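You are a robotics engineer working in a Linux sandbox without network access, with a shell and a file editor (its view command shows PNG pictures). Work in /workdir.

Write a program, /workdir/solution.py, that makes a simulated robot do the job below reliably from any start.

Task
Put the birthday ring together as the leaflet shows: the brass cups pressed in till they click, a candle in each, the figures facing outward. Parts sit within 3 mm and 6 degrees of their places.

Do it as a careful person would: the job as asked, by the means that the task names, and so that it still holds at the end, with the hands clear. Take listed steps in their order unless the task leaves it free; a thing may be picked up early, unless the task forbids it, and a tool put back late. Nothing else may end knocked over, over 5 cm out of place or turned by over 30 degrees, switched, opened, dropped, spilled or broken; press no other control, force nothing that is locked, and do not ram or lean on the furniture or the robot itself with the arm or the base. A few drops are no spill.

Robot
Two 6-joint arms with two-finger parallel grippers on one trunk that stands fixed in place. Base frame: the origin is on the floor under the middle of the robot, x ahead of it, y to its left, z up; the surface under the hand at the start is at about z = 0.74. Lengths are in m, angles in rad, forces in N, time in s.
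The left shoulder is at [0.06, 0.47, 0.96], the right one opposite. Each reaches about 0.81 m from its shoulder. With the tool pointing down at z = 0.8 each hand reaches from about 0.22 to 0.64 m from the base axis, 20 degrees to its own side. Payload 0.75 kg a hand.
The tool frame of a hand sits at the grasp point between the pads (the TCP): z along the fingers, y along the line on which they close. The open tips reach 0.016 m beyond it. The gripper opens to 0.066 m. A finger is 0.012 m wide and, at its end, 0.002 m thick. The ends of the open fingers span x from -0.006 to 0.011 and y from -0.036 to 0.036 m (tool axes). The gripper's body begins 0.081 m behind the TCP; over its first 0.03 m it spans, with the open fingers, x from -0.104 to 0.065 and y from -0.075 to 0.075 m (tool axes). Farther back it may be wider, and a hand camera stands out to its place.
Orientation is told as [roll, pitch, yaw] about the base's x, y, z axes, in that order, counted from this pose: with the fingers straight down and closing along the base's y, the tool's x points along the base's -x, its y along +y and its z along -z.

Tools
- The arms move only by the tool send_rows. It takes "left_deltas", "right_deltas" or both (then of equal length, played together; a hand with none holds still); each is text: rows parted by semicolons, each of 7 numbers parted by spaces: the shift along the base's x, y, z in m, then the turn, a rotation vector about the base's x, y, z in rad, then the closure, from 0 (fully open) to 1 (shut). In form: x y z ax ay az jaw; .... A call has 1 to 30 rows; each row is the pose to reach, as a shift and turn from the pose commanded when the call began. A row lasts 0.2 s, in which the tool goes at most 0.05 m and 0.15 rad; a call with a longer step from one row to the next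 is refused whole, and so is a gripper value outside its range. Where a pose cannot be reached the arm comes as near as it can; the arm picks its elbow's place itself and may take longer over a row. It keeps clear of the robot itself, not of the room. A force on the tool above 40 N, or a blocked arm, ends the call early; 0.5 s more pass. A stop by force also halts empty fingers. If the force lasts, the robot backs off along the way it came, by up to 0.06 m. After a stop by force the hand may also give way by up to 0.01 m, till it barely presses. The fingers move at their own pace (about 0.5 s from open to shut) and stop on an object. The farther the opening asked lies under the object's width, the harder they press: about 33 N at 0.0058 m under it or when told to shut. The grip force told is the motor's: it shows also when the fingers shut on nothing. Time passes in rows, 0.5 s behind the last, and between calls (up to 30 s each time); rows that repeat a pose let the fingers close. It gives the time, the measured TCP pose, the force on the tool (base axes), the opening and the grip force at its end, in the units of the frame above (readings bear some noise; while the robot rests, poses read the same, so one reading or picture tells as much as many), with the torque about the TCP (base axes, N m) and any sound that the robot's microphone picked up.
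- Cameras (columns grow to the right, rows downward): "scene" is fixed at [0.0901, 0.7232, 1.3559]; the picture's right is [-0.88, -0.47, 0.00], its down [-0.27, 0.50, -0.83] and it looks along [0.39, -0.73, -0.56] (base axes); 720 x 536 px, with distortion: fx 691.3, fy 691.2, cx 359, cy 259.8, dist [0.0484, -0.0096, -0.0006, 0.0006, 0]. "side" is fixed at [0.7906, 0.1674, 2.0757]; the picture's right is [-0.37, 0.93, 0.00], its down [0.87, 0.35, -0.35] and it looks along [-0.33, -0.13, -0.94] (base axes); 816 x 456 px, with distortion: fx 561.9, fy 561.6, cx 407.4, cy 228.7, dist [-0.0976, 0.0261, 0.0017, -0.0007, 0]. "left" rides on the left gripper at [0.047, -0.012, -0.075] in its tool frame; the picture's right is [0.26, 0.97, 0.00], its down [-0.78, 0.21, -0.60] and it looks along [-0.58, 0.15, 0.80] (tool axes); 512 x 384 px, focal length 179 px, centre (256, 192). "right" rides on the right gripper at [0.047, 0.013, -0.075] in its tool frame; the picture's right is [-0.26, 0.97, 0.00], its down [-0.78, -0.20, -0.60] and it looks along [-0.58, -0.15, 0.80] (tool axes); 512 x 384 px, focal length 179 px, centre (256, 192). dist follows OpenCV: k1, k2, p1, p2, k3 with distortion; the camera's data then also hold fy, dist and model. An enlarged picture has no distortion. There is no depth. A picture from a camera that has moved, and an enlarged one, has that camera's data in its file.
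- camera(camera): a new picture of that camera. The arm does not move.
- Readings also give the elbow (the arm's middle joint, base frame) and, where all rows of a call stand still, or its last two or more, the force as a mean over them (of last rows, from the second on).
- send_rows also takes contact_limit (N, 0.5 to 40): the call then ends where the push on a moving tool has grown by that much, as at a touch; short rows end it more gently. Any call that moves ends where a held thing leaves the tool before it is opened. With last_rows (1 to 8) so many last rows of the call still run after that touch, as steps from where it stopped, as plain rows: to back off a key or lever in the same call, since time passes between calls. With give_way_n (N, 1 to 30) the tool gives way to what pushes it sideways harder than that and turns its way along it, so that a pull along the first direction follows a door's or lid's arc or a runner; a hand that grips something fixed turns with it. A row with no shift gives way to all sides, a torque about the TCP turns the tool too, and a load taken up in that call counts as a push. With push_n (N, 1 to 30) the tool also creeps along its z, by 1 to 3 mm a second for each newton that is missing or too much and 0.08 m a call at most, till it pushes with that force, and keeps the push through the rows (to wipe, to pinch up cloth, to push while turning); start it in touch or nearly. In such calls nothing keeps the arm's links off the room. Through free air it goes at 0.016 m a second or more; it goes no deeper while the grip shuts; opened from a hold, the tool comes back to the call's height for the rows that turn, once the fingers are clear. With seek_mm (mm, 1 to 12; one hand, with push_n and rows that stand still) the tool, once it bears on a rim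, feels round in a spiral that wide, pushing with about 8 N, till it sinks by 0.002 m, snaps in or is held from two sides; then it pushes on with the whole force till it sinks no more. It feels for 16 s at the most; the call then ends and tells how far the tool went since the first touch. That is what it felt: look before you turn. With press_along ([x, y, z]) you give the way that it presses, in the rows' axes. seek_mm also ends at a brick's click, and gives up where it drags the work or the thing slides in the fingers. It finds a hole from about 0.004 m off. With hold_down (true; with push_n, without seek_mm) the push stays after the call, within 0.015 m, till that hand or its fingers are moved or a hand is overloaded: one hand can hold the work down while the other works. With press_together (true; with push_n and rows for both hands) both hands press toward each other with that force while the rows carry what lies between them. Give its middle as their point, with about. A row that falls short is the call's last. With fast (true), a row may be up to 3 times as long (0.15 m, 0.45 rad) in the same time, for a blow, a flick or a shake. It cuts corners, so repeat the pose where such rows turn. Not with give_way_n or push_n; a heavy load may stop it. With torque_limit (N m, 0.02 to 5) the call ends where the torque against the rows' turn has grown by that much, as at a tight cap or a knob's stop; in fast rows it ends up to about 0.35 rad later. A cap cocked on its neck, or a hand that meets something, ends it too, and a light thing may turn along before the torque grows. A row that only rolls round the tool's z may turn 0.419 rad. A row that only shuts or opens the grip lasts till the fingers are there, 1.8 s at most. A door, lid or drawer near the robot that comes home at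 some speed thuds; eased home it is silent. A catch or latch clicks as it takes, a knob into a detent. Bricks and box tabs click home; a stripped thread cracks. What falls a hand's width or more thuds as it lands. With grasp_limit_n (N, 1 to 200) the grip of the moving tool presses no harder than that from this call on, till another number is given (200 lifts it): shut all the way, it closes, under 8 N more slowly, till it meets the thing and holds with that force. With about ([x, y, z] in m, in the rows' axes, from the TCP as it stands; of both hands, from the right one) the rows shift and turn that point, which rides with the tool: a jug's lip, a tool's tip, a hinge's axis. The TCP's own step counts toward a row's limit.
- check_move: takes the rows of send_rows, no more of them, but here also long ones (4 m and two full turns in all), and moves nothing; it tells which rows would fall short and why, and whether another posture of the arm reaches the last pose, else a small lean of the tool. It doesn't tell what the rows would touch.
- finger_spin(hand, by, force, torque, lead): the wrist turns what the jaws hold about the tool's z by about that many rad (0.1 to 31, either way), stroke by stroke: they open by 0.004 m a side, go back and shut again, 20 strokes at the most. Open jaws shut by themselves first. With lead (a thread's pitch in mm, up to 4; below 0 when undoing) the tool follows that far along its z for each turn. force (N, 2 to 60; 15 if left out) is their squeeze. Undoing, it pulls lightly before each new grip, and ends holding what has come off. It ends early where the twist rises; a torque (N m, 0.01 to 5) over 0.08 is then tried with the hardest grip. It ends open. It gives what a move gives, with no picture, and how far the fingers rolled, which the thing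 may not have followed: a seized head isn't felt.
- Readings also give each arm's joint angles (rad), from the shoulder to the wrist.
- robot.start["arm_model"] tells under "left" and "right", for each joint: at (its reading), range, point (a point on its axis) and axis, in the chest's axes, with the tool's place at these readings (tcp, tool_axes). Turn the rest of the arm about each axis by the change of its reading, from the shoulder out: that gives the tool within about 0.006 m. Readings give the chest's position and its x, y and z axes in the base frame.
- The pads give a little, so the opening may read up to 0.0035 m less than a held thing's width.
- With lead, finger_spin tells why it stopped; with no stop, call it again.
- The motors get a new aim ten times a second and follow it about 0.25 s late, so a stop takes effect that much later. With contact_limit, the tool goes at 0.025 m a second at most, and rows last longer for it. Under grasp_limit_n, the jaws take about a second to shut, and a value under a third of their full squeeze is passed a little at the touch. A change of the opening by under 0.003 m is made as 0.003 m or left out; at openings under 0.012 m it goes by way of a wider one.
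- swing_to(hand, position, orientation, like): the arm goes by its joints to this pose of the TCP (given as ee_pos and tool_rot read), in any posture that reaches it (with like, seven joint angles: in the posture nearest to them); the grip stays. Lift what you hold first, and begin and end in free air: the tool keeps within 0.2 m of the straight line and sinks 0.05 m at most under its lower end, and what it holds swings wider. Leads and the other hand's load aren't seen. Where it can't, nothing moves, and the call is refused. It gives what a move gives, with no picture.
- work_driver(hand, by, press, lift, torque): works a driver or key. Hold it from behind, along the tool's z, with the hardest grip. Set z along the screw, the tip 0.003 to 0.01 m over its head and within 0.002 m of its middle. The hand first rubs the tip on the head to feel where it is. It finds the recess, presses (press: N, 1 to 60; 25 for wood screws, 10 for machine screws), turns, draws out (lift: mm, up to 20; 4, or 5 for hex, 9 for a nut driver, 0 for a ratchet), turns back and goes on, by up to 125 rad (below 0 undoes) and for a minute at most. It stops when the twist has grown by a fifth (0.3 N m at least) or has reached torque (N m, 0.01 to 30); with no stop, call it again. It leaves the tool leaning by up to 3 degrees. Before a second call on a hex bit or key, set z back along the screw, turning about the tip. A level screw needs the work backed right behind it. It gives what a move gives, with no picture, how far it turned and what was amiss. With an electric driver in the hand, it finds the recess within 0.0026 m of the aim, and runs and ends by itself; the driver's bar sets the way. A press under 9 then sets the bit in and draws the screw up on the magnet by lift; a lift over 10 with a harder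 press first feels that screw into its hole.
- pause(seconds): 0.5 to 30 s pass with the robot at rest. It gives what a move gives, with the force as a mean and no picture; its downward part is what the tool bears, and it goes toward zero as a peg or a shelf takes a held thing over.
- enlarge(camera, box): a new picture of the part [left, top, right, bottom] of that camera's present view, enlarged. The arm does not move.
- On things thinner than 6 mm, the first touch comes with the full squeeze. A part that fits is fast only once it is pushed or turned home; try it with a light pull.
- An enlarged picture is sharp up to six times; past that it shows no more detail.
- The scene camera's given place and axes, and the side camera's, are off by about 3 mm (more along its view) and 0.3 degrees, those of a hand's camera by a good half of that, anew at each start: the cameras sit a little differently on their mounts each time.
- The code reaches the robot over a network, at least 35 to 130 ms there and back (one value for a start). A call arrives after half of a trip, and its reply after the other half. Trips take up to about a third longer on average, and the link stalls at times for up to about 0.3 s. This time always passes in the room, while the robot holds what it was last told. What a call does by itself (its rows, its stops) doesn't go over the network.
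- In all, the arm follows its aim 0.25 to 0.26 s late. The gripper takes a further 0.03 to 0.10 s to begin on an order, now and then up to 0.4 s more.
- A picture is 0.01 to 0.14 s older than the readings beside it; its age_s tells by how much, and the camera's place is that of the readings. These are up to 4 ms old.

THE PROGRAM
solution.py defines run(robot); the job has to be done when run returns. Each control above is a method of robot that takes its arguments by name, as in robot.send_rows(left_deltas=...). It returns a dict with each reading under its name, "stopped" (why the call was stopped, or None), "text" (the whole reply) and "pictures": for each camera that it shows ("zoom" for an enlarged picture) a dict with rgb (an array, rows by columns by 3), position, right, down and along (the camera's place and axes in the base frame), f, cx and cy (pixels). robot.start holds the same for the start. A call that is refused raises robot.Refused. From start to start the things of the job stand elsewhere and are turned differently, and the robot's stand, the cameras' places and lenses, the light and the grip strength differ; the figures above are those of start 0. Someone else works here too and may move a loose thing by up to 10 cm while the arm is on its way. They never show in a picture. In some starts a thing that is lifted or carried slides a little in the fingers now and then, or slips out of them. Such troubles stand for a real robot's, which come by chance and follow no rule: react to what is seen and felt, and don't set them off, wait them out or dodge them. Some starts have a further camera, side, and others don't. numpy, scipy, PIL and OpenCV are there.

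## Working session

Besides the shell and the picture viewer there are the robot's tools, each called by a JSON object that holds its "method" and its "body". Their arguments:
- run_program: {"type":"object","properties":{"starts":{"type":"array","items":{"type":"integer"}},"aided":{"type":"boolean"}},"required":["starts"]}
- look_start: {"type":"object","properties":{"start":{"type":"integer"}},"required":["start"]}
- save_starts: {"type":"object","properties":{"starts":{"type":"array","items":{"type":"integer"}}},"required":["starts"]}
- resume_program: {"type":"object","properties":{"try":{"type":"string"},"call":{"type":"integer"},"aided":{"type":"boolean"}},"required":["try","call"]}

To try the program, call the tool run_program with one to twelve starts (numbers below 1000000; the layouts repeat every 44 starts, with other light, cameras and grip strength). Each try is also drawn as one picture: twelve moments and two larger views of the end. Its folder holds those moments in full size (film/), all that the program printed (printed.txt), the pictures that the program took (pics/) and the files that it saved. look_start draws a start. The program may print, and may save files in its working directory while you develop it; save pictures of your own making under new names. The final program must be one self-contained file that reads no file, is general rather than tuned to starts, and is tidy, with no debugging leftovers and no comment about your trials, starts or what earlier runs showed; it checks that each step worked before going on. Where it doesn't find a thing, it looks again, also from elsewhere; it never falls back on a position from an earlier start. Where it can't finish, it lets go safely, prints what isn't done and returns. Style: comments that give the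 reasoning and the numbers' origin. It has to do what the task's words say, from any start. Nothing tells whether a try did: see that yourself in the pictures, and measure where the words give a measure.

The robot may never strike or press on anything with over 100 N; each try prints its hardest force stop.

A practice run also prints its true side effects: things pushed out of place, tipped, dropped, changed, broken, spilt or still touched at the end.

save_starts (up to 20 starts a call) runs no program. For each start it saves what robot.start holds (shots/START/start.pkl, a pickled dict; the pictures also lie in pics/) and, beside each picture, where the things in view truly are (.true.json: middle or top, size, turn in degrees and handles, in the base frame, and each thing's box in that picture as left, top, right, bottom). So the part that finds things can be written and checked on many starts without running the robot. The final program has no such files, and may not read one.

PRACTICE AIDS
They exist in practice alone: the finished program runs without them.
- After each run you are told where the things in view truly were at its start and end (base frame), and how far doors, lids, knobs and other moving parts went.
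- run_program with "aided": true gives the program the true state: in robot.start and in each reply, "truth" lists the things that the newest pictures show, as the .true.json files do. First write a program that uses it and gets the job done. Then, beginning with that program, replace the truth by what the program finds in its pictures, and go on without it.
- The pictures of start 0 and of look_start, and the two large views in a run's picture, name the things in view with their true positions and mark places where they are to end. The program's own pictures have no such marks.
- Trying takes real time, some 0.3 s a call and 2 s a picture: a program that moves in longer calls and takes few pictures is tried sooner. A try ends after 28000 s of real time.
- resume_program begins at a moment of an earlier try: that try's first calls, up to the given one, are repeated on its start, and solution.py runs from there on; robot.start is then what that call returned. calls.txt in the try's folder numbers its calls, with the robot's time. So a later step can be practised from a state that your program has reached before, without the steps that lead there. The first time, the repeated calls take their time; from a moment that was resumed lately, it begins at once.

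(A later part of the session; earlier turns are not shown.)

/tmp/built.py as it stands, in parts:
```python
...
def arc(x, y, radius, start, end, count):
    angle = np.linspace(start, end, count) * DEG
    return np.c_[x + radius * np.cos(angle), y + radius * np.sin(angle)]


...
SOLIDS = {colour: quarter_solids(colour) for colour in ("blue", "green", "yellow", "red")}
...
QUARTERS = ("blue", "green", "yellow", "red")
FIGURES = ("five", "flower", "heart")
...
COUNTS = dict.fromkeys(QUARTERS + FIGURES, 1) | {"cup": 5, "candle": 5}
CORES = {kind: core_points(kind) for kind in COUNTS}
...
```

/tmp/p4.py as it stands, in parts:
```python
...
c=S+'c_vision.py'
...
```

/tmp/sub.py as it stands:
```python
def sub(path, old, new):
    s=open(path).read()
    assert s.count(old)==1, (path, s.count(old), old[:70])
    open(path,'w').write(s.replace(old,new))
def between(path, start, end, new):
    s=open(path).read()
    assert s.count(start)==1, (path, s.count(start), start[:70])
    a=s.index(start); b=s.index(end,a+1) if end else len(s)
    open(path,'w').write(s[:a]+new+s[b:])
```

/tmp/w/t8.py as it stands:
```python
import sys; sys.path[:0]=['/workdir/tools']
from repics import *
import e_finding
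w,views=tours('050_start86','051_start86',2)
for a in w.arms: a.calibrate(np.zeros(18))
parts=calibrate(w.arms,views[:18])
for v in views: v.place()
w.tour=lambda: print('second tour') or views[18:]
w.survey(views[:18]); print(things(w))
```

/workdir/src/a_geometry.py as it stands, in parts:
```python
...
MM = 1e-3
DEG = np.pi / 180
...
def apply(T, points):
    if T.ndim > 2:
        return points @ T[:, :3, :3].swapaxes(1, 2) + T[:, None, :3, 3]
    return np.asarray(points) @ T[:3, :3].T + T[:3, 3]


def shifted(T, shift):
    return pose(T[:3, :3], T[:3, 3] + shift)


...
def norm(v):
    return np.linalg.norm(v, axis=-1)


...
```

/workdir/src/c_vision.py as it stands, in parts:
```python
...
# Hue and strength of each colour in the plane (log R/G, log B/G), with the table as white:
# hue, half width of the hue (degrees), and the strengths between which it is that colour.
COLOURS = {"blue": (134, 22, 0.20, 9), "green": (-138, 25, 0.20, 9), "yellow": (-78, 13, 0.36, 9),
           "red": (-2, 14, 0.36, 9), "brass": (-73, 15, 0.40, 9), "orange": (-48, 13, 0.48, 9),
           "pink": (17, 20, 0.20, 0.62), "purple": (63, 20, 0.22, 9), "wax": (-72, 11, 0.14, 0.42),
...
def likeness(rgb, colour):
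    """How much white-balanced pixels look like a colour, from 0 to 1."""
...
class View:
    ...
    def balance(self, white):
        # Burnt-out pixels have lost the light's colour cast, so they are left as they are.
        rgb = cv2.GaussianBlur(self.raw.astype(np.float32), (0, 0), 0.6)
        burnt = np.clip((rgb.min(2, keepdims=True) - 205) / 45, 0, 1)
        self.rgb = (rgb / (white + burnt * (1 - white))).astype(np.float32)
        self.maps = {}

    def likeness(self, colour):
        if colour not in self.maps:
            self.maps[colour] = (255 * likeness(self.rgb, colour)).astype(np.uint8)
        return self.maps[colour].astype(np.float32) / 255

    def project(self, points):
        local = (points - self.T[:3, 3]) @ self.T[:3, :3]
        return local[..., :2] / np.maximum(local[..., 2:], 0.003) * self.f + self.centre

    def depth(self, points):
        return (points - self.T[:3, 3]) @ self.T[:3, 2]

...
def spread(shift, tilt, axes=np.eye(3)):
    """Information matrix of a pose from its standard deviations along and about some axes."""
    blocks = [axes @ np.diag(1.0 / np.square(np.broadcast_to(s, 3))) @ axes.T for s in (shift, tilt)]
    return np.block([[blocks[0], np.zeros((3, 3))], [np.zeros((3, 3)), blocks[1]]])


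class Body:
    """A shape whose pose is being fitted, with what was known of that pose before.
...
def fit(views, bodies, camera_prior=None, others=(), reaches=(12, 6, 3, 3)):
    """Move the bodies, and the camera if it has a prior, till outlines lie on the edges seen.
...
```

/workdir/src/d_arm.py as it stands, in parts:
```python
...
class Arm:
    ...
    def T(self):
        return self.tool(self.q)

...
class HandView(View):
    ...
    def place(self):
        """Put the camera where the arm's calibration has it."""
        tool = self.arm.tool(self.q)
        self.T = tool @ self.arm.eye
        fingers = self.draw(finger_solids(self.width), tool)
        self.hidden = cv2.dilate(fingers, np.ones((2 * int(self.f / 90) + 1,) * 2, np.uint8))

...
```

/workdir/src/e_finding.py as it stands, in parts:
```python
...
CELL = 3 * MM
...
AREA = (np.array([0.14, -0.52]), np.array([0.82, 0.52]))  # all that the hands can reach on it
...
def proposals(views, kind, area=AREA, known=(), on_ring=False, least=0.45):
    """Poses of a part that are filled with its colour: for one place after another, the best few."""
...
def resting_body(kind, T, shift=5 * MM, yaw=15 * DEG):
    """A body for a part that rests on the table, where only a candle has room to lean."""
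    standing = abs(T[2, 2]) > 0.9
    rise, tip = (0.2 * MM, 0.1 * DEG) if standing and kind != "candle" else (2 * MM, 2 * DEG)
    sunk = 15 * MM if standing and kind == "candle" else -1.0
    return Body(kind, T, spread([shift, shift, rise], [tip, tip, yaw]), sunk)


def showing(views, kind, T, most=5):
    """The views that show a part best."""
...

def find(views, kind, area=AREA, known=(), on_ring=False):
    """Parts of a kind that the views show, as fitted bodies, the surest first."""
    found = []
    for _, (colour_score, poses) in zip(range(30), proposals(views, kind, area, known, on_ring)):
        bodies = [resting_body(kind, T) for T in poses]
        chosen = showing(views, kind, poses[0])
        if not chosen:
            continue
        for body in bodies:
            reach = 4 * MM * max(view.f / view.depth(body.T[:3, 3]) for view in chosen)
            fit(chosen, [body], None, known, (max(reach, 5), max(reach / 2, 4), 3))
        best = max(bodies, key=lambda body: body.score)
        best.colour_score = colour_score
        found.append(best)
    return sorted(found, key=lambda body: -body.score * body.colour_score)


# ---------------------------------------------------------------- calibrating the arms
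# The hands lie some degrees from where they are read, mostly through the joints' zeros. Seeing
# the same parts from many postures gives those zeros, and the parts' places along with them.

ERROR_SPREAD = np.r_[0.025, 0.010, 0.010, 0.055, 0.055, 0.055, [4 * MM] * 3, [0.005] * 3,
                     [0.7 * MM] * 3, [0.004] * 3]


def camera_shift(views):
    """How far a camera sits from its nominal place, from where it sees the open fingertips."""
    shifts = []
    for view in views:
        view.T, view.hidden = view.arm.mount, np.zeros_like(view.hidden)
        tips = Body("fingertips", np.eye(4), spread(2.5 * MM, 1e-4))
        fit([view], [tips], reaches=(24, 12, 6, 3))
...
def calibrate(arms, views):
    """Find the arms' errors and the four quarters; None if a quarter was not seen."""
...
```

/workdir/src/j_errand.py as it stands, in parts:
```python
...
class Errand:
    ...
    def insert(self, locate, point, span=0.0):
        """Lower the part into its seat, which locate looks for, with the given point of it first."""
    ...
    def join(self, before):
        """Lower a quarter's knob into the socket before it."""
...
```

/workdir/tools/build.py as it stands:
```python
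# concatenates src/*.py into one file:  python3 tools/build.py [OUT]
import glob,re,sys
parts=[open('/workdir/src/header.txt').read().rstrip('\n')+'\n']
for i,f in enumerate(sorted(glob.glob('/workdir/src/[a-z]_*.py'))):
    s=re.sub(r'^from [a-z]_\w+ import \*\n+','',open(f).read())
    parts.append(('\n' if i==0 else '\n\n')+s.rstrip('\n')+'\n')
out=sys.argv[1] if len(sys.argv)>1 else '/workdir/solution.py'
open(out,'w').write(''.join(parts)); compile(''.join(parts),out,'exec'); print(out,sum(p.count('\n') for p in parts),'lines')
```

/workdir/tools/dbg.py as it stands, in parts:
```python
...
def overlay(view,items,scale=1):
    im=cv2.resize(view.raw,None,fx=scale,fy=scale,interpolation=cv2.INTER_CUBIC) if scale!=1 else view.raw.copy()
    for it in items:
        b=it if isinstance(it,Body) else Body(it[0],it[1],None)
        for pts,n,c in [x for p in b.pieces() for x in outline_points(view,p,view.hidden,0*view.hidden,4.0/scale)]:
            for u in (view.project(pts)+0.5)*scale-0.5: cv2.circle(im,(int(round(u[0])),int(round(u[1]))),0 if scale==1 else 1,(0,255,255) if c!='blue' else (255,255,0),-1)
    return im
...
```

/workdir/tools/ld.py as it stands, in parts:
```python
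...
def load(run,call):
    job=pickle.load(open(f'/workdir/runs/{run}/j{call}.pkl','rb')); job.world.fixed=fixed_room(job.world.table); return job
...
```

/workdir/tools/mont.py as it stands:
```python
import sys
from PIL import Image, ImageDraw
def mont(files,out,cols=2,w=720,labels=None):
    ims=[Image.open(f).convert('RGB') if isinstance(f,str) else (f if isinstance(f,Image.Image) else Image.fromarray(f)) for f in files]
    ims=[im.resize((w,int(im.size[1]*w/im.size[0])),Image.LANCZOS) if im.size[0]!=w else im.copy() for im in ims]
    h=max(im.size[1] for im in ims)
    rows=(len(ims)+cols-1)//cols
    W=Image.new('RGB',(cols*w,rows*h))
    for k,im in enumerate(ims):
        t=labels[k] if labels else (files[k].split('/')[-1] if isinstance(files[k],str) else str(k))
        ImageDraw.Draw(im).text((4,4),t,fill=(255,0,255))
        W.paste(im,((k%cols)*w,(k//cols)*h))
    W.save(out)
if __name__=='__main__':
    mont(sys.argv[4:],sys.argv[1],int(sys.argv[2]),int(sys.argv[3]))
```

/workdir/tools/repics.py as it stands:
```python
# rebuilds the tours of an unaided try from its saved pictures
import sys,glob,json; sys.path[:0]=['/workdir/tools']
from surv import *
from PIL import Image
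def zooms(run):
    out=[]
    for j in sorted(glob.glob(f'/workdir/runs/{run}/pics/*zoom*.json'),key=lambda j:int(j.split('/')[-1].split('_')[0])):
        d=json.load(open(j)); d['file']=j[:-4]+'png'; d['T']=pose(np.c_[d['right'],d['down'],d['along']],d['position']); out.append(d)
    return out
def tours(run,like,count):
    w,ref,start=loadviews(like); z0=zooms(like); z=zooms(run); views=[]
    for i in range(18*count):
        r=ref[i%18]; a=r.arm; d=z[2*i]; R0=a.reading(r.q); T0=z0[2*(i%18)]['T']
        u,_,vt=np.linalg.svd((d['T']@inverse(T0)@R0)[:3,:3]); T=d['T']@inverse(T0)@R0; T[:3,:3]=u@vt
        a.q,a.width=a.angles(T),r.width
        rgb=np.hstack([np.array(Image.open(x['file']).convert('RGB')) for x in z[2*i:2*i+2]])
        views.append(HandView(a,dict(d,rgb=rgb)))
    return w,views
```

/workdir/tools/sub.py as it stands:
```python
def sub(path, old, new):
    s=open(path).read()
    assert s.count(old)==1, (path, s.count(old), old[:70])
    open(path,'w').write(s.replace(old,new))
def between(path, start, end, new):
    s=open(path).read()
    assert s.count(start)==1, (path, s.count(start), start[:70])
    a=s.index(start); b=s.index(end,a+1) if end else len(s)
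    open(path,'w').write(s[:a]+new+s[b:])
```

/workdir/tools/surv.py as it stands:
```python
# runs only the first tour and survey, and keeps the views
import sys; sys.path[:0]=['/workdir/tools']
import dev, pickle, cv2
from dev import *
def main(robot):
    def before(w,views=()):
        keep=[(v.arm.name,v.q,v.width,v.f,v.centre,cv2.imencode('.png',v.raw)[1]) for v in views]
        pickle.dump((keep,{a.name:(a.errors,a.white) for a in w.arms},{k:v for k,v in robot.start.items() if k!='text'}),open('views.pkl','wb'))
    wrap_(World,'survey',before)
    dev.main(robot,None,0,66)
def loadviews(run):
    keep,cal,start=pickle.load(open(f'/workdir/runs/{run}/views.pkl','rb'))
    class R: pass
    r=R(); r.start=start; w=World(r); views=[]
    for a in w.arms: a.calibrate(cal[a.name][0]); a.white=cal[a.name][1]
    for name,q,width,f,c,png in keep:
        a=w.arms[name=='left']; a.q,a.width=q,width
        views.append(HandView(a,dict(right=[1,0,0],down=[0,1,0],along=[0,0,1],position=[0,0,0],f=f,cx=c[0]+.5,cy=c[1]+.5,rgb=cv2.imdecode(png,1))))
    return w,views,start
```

```bash
cd /tmp/w && python3 - <<'EOF'
import pickle,numpy as np
o=pickle.load(open('/tmp/w/a.pkl','rb'))+pickle.load(open('/tmp/w/b.pkl','rb'))
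for r in o:
    if r[2] and (r[6]<.68 or r[4]<.8): print(r[0],r[1],'up' if r[3] else 'lying',np.round(r[4:7],2),np.round(r[7],3))
EOF
cat > t12.py <<'EOF'
import sys; sys.path[:0]=['/workdir/tools']
from repics import *
from mont import mont
from dbg import overlay
from PIL import Image
import e_finding
run,kind,x,y=sys.argv[1],sys.argv[2],float(sys.argv[3]),float(sys.argv[4]); rng=np.random.default_rng(1)
w,views=tours(run,'051_start86',1)
for a in w.arms: a.calibrate(np.zeros(18)); a.white=np.ones(3,np.float32)
for v in views: v.q=v.q+rng.normal(0,5e-4,6); v.balance(np.ones(3,np.float32)); v.place()
calibrate(w.arms,views)
b=min(e_finding.find(views,kind)[:COUNTS[kind]+1],key=lambda b:norm(b.T[:2,3]-[x,y])); print(b.T[:3,3],b.score,b.colour_score,[a.white.tolist() for a in w.arms])
ims=[]; R=170 if kind in QUARTERS else 80
for v in showing(views,kind,b.T):
    px=v.project(apply(b.T,CORES[kind].mean(0))); box=(int(px[0]-R),int(px[1]-R),int(px[0]+R),int(px[1]+R))
    ims+=[Image.fromarray(overlay(v,[b])).crop(box),Image.fromarray((v.likeness(SOLIDS[kind][0].colour)*255).astype(np.uint8)).convert('RGB').crop(box)]
mont(ims[::2]+ims[1::2],sys.argv[5],len(ims)//2,260,['']*len(ims))
EOF
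```

```text
050_start100 candle up [0.99 0.68 0.67] [ 0.568 -0.137]
050_start100 candle up [0.99 0.67 0.65] [ 0.564 -0.176]
050_start100 candle up [0.99 0.53 0.51] [ 0.562 -0.218]
050_start119 candle up [0.99 0.68 0.55] [ 0.519 -0.29 ]
050_start54 heart up [0.96 0.52 0.64] [ 0.726 -0.27 ]
042_start23 cup up [0.68 0.68 0.72] [ 0.642 -0.206]
043_start27 yellow up [0.68 0.72 0.88] [0.254 0.312]
043_start29 heart up [0.99 0.52 0.64] [ 0.231 -0.068]
050_start133 cup up [0.86 0.56 0.64] [ 0.718 -0.349]
050_start60 yellow up [0.71 0.46 0.46] [0.377 0.27 ]
```

```bash
cd /tmp/w && rm -f /tmp/c1.png /tmp/c2.png /tmp/c.png; OMP_NUM_THREADS=1 python3 t12.py 050_start60 yellow 0.377 0.27 /tmp/c1.png & OMP_NUM_THREADS=1 python3 t12.py 050_start100 candle 0.562 -0.218 /tmp/c2.png; wait; python3 /workdir/tools/mont.py /tmp/c.png 1 1200 /tmp/c1.png /tmp/c2.png
```

```text
[0.4 0.3 0.7] 0.45807770961145194 0.7110623354866078 [[1.0538116693496704, 1.0145454406738281, 0.9336099028587341], [1.0747826099395752, 1.0039840936660767, 0.9211822748184204]]
[ 0.6 -0.2  0.7] 0.5317460317460317 0.9892544403405209 [[1.0364806652069092, 1.0145772695541382, 0.9510489702224731], [1.0693069696426392, 1.009523868560791, 0.9197431802749634]]
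```

View /tmp/c.png

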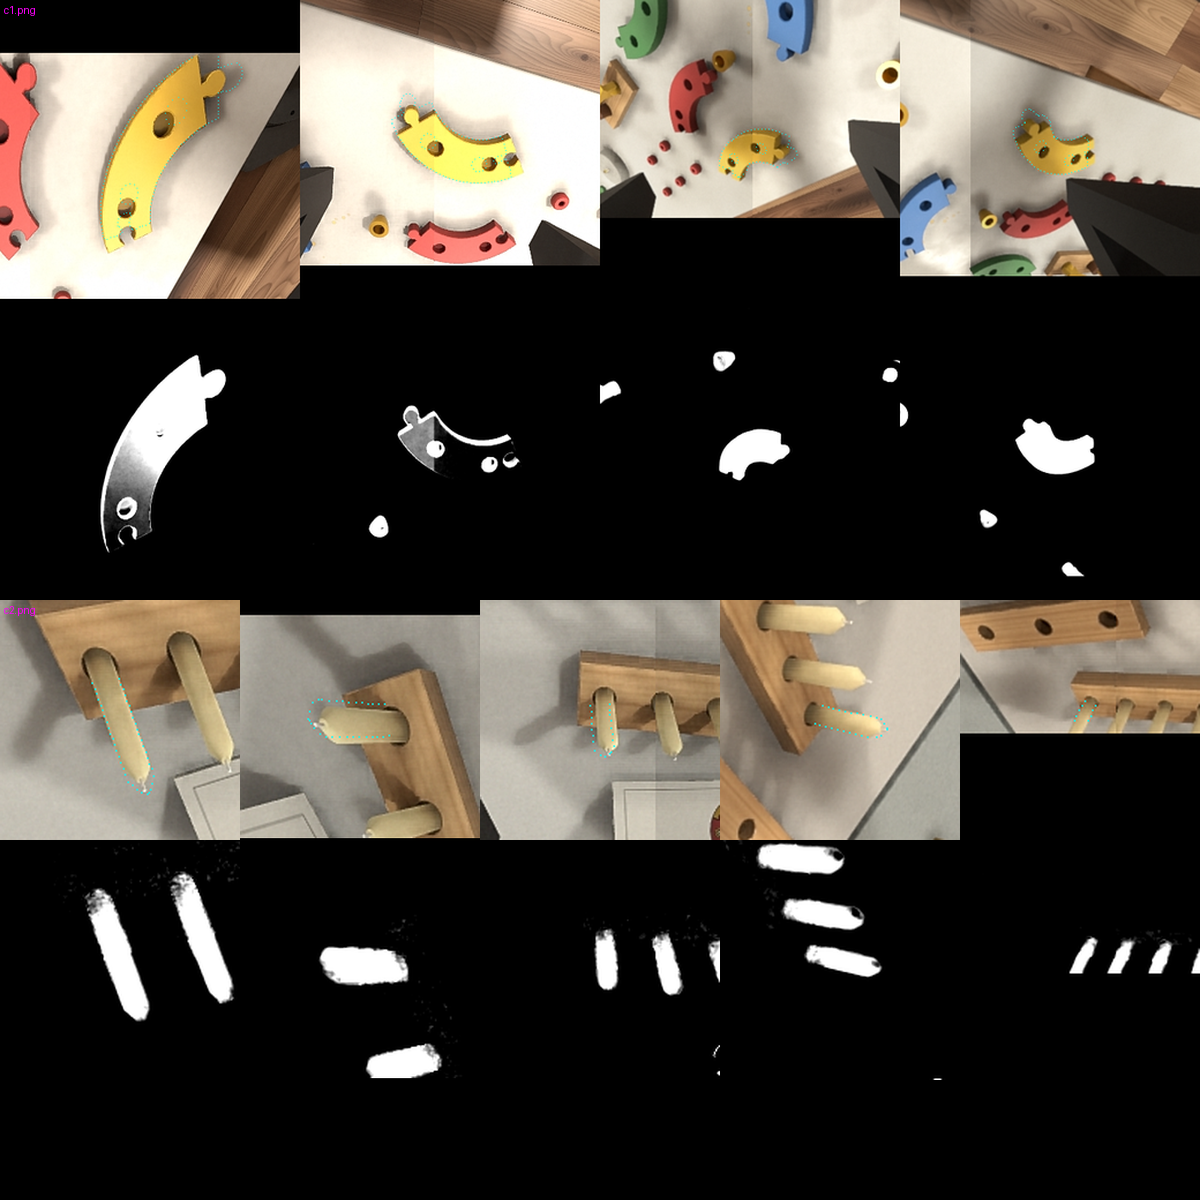

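```bash
cd /workdir && python3 - <<'EOF'
import sys; sys.path.insert(0,'tools')
from sub import *
sub('src/c_vision.py','''# hue, half width of the hue (degrees), and the strengths between which it is that colour.
COLOURS = {"blue": (134, 22, 0.20, 9), "green": (-138, 25, 0.20, 9), "yellow": (-78, 13, 0.36, 9),''','''# hue, half width of the hue (degrees), and the strengths between which it is that colour.
# Yellow lies at -78 degrees, but turns to -95 where bright light burns out its red.
COLOURS = {"blue": (134, 22, 0.20, 9), "green": (-138, 25, 0.20, 9), "yellow": (-84, 18, 0.36, 9),''')
between('src/e_finding.py','def find(views, kind','# ---------------------------------------------------------------- calibrating','''def find(views, kind, area=AREA, known=(), on_ring=False):
    """Parts of a kind that the views show, as fitted bodies, the surest first."""
    def fitted(T, chosen):
        body = resting_body(kind, T)
        reach = 4 * MM * max(view.f / view.depth(T[:3, 3]) for view in chosen)
        fit(chosen, [body], None, known, (max(reach, 5), max(reach / 2, 4), 3))
        return body

    found = []
    for _, (colour_score, poses) in zip(range(30), proposals(views, kind, area, known, on_ring)):
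        chosen = showing(views, kind, poses[0])
        if not chosen:
            continue
        bodies = [fitted(T, chosen) for T in poses]
        best = max(bodies, key=lambda body: body.score)
        if colour_score > 0.65 and best.score < 0.7:
            # Colour places a part only to a cell or two, and a fit may stick that far off.
            bodies += [fitted(shifted(best.before, np.r_[offset, 0]), chosen)
                       for offset in arc(0, 0, 1.5 * CELL, 0, 300, 6)]
            best = max(bodies, key=lambda body: body.score)
        # The views disagree by a millimetre or two, so each is scored on its own.
        alone = [Body(kind, best.T, spread(1 * MM, 0.5 * DEG), best.sunk) for _ in chosen]
        for view, body in zip(chosen, alone):
            fit([view], [body], None, known, (4, 3))
        best.matched, best.count = np.sum([(body.matched, body.count) for body in alone], 0)
        best.colour_score = colour_score
        found.append(best)
    return sorted(found, key=lambda body: -body.score * body.colour_score)


''')
EOF
cd /tmp/w; cp a.pkl a0.pkl; cp b.pkl b0.pkl; cat > st.py <<'EOF'
import pickle,numpy as np
o=pickle.load(open('/tmp/w/a.pkl','rb'))+pickle.load(open('/tmp/w/b.pkl','rb'))
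for kinds in (('blue','green','yellow','red'),('five','flower','heart'),('cup',),('candle',)):
    for real in (True,False):
        x=np.array([(r[4],r[5],r[4]*r[5]*(1 if r[3] else .6)) for r in o if r[1] in kinds and r[2]==real])
        q=(0,5,50) if real else (50,95,100)
        print(kinds[0],'real' if real else 'false',len(x),' | '.join(n+' '+' '.join('%.2f'%v for v in np.percentile(x[:,i],q)) for i,n in enumerate(('col','score','belief'))))
for r in o:
    b=r[4]*r[5]*(1 if r[3] else .6)
    if r[2] and (r[5]<.68 or r[4]<.8) or not r[2] and b>(.5 if r[1]=='cup' else .25): print(r[0],r[1],r[2],'up' if r[3] else 'lying',np.round(r[4:6],2),np.round(r[7],3))
EOF
R=$(cd /workdir/runs; ls -d 050_start* 042_start* 043_start2[6-9] 044_start4[0-3]); A=$(echo "$R" | awk 'NR%2'); B=$(echo "$R" | awk 'NR%2==0')
time (OMP_NUM_THREADS=1 python3 t11.py a.pkl $A & OMP_NUM_THREADS=1 python3 t11.py b.pkl $B; wait) 2>&1 | tail; python3 st.py
```

```text
blue real 104 col 0.96 0.97 0.99 | score 0.96 0.97 0.99 | belief 0.93 0.96 0.98
blue false 174 col 0.53 0.60 0.63 | score 0.24 0.40 0.46 | belief 0.13 0.23 0.24
five real 78 col 0.95 0.98 0.99 | score 0.60 0.70 0.85 | belief 0.49 0.61 0.84
five false 37 col 0.51 0.67 0.78 | score 0.21 0.30 0.35 | belief 0.08 0.14 0.14
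cup real 130 col 0.68 0.88 0.97 | score 0.57 0.79 0.92 | belief 0.49 0.73 0.89
cup false 52 col 0.92 0.99 0.99 | score 0.49 0.66 0.70 | belief 0.36 0.50 0.56
candle real 130 col 0.96 0.97 0.99 | score 0.65 0.78 0.94 | belief 0.64 0.77 0.92
candle false 52 col 0.54 0.74 0.84 | score 0.26 0.42 0.47 | belief 0.13 0.20 0.24
042_start20 cup False up [0.95 0.53] [ 0.568 -0.504]
050_start100 candle True up [0.99 0.67] [ 0.568 -0.137]
050_start100 candle True up [0.99 0.65] [ 0.564 -0.176]
050_start54 heart True up [0.96 0.63] [ 0.726 -0.269]
042_start19 five True up [0.99 0.66] [ 0.256 -0.218]
042_start19 cup False up [0.93 0.54] [ 0.553 -0.499]
042_start23 heart True up [0.99 0.6 ] [ 0.219 -0.184]
042_start23 cup True up [0.68 0.73] [ 0.642 -0.206]
043_start27 cup False up [0.92 0.55] [ 0.613 -0.458]
050_start122 cup True up [0.92 0.59] [ 0.322 -0.215]
050_start133 cup True up [0.86 0.57] [ 0.718 -0.349]
050_start60 cup False up [0.94 0.6 ] [ 0.667 -0.513]
real	5m46.657s
user	11m17.138s
sys	0m1.998s
```

```bash
cd /tmp/w && rm -f /tmp/c[1-4].png /tmp/c.png; sed -i 's/R=170 if kind in QUARTERS else 80/R=170 if kind in QUARTERS else 45/; s/mont(ims\[::2\]+ims\[1::2\],sys.argv\[5\],len(ims)\/\/2,260,\[..\]\*len(ims))/mont(ims,sys.argv[5],10,150,[""]*len(ims))/; s/\[:COUNTS\[kind\]+1\]/[:COUNTS[kind]+4]/' t12.py; export OMP_NUM_THREADS=1; (python3 t12.py 050_start122 cup 0.322 -0.215 /tmp/c1.png; python3 t12.py 042_start23 cup 0.642 -0.206 /tmp/c2.png) & (python3 t12.py 050_start133 cup 0.718 -0.349 /tmp/c3.png; python3 t12.py 050_start60 cup 0.667 -0.513 /tmp/c4.png); wait; python3 /workdir/tools/mont.py /tmp/c.png 1 1500 /tmp/c[1-4].png
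```

```text
[ 0.3 -0.2  0.7] 0.5871559633027523 0.9209158586527931 [[1.0294628143310547, 1.0030120611190796, 0.970059871673584], [1.0571428537368774, 1.0146137475967407, 0.9269406199455261]]
[ 0.7 -0.3  0.7] 0.572463768115942 0.8567552206043147 [[1.026073694229126, 1.0077760219573975, 0.9675086736679077], [1.0779881477355957, 0.9955752491950989, 0.9262672662734985]]
[ 0.7 -0.5  0.7] 0.5970149253731343 0.937908775874391 [[1.0538116693496704, 1.0145454406738281, 0.9336099028587341], [1.0747826099395752, 1.0039840936660767, 0.9211822748184204]]
[ 0.6 -0.2  0.7] 0.7266187050359713 0.6767055960256733 [[1.0285714864730835, 1.0074626207351685, 0.9651162624359131], [1.0153138637542725, 1.024844765663147, 0.9579350352287292]]
```

View /tmp/c.png

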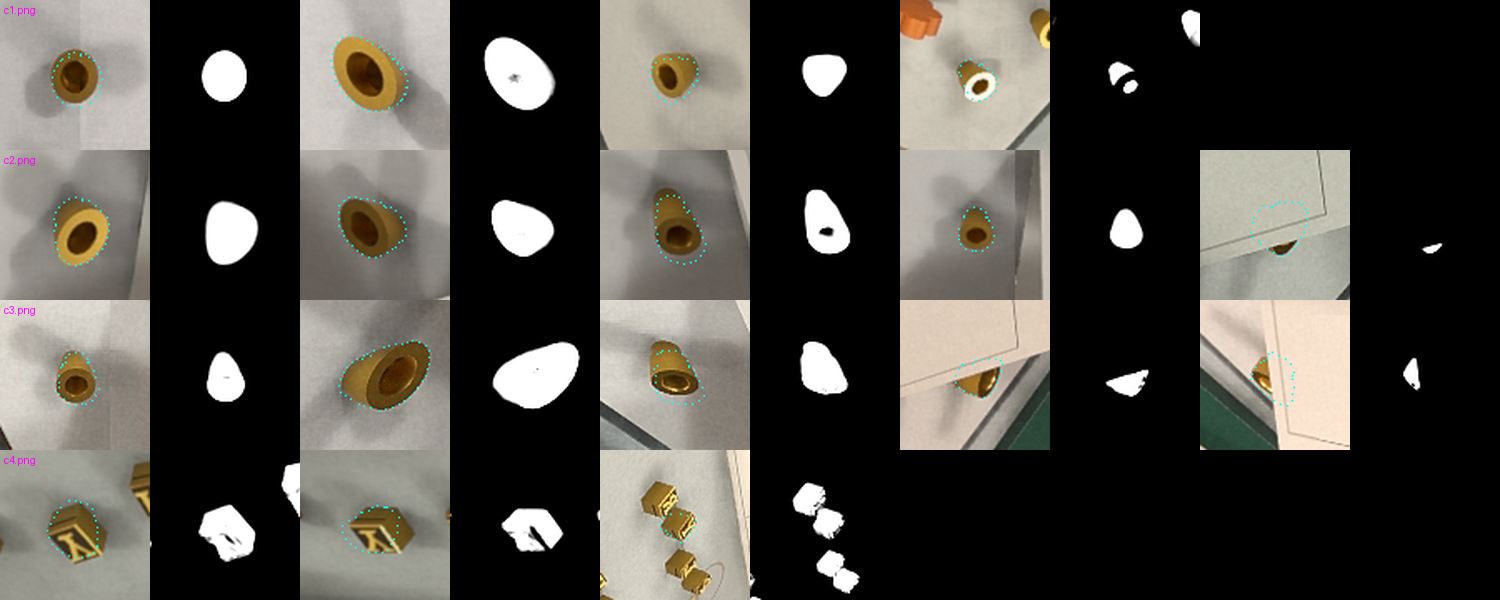

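```bash
cd /tmp/w && cat > t13.py <<'EOF'
import sys,copy; sys.path[:0]=['/workdir/tools']
from repics import *
import e_finding
from c_vision import fit as fit0
out=[]
for run in sys.argv[2:]:
    rng=np.random.default_rng(1)
    w,views=tours(run,'051_start86',1)
    for a in w.arms: a.calibrate(np.zeros(18)); a.white=np.ones(3,np.float32)
    for v in views: v.q=v.q+rng.normal(0,5e-4,6); v.balance(np.ones(3,np.float32)); v.place()
    if not calibrate(w.arms,views): print(run,'no calibration'); continue
    known=[]
    for kind in QUARTERS+FIGURES+('cup','candle'):
        r=e_finding.find(views,kind,AREA,known); r.sort(key=lambda b:-b.score*b.colour_score*(1 if b.T[2,2]>.9 else .6)*(.5 if b.T[1,3]<-.44 else 1))
        keep=[]
        for b in r:
            if all(norm(apply(b.T,CORES[kind].mean(0))-apply(c.T,CORES[kind].mean(0)))>.015 for c in keep): keep.append(b)
        for i,b in enumerate(keep[:COUNTS[kind]+(8 if kind=='cup' else 2)]):
            res={}
            for name,sp,reach in (('a',1,(4,3)),('b',2.5,(8,4,3))):
                res[name]=[]
                for v in showing(views,kind,b.T):
                    x=Body(kind,b.T,spread(sp*MM,0.5*DEG),b.sunk); fit0([v],[x],None,known,reach); res[name].append((x.matched,x.count))
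            out.append((run,kind,i<COUNTS[kind],b.T[2,2]>.9,b.colour_score,res,b.T[:2,3]))
        known+=[(kind,b.T) for b in keep[:COUNTS[kind]]]
pickle.dump(out,open(sys.argv[1],'wb'))
EOF
cat > st2.py <<'EOF'
import pickle,numpy as np
o=pickle.load(open('/tmp/w/a2.pkl','rb'))+pickle.load(open('/tmp/w/b2.pkl','rb'))
def sc(v,drop):
    v=sorted(v,key=lambda x:-x[0]/max(x[1],12)); 
    v=v[:max(len(v)-drop,3)]; return sum(x[0] for x in v)/max(sum(x[1] for x in v),12)
for name in 'ab':
  for drop in (0,1,2):
    line=f'{name} drop {drop}: '
    for kinds in (('blue','green','yellow','red'),('five','flower','heart'),('cup',),('candle',)):
        b=lambda real:np.array([r[4]*sc(r[5][name],drop)*(1 if r[3] else .6) for r in o if r[1] in kinds and r[2]==real])
        s=np.array([sc(r[5][name],drop) for r in o if r[1] in kinds and not r[2]])
        line+=f'{kinds[0]} real {b(True).min():.2f} {np.percentile(b(True),3):.2f} false {np.percentile(b(False),95):.2f} {b(False).max():.2f} (score {s.max():.2f}) | '
    print(line)
EOF
R=$(cd /workdir/runs; ls -d 050_start* 042_start* 043_start2[6-9] 044_start4[0-3]); A=$(echo "$R" | awk 'NR%2'); B=$(echo "$R" | awk 'NR%2==0')
(OMP_NUM_THREADS=1 python3 t13.py a2.pkl $A & OMP_NUM_THREADS=1 python3 t13.py b2.pkl $B; wait) 2>&1 | tail; python3 st2.py
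```

```text
a drop 0: blue real 0.93 0.95 false 0.22 0.24 (score 0.44) | five real 0.49 0.54 false 0.14 0.14 (score 0.35) | cup real 0.49 0.70 false 0.42 0.56 (score 0.70) | candle real 0.54 0.74 false 0.20 0.24 (score 0.47) | 
a drop 1: blue real 0.94 0.96 false 0.23 0.27 (score 0.47) | five real 0.51 0.60 false 0.15 0.18 (score 0.45) | cup real 0.56 0.77 false 0.46 0.56 (score 0.78) | candle real 0.70 0.85 false 0.23 0.28 (score 0.55) | 
a drop 2: blue real 0.94 0.96 false 0.24 0.33 (score 0.58) | five real 0.51 0.60 false 0.16 0.21 (score 0.45) | cup real 0.62 0.79 false 0.46 0.58 (score 0.79) | candle real 0.79 0.88 false 0.25 0.33 (score 0.65) | 
b drop 0: blue real 0.92 0.95 false 0.22 0.24 (score 0.45) | five real 0.51 0.59 false 0.14 0.16 (score 0.35) | cup real 0.53 0.73 false 0.43 0.56 (score 0.73) | candle real 0.71 0.82 false 0.24 0.26 (score 0.51) | 
b drop 1: blue real 0.93 0.95 false 0.23 0.26 (score 0.48) | five real 0.51 0.60 false 0.15 0.17 (score 0.43) | cup real 0.63 0.81 false 0.47 0.57 (score 0.77) | candle real 0.81 0.89 false 0.28 0.33 (score 0.65) | 
b drop 2: blue real 0.93 0.96 false 0.24 0.33 (score 0.58) | five real 0.51 0.61 false 0.16 0.21 (score 0.46) | cup real 0.68 0.86 false 0.48 0.58 (score 0.82) | candle real 0.88 0.94 false 0.33 0.44 (score 0.72) | 
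```

```bash
cd /workdir && python3 - <<'EOF'
import sys; sys.path.insert(0,'tools')
from sub import *
between('src/e_finding.py','        # The views disagree by a millimetre','        best.colour_score = colour_score','''        # The views disagree by some millimetres, so each is scored on its own; and the worst of
        # several is left out, since in one of them something unknown may stand in front.
        alone = [Body(kind, best.T, spread(2.5 * MM, 0.5 * DEG), best.sunk) for _ in chosen]
        for view, body in zip(chosen, alone):
            fit([view], [body], None, known, (8, 4, 3))
        alone = sorted(alone, key=lambda body: body.score)[len(alone) > 3:]
        best.matched, best.count = np.sum([(body.matched, body.count) for body in alone], 0)
''')
EOF
cd /tmp/w; sed -i 's/^w,views=tours(.050_start86.,.051_start86.,2)/w,views=tours(sys.argv[1],"051_start86",1)/' t8.py; export OMP_NUM_THREADS=1; time python3 t8.py 050_start133 & python3 t8.py 050_start60; wait; cd /workdir; cat runs/050_start60/printed.txt; awk '{print $1,$2,$4}' runs/050_start60/calls.txt | awk 'NR>1 && $2-p>9{print "gap at call",$1,$2,$2-p} {p=$2}'
```

```text
blue 0.497,0.087 y168; green 0.597,0.298 y92; yellow 0.378,0.280 y-92; red 0.498,0.319 y-74; five 0.536,-0.015 y43; flower 0.349,-0.188 y134; heart 0.427,-0.006 y151; cup 0.409,-0.261; cup 0.366,-0.043; cup 0.484,0.204; cup 0.311,-0.247; cup 0.358,0.041; candle 0.610,-0.258; candle 0.616,-0.180; candle 0.613,-0.219; candle 0.620,-0.141; candle 0.623,-0.102
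blue 0.314,0.027 y86; green 0.516,0.040 y-89; yellow 0.333,0.207 y-84; red 0.520,0.182 y-169; five 0.386,-0.113 y53; flower 0.349,-0.238 y84; heart 0.364,-0.171 y73; cup 0.505,-0.134; cup 0.250,-0.081; cup 0.444,0.009; cup 0.255,-0.008; cup 0.717,-0.350; candle 0.575,-0.318; candle 0.576,-0.357; candle 0.574,-0.239; candle 0.574,-0.278; candle 0.575,-0.200
Looking again, since the cup is not where it was.
gap at call 65 126.7 30.8
real	0m28.854s
user	0m27.947s
sys	0m0.392s
```

```bash
cd /workdir && python3 tools/build.py && cp solution.py keep/solution_052.py && awk 'length>120' solution.py | wc -l
```

```text
/workdir/solution.py 2545 lines
0
```

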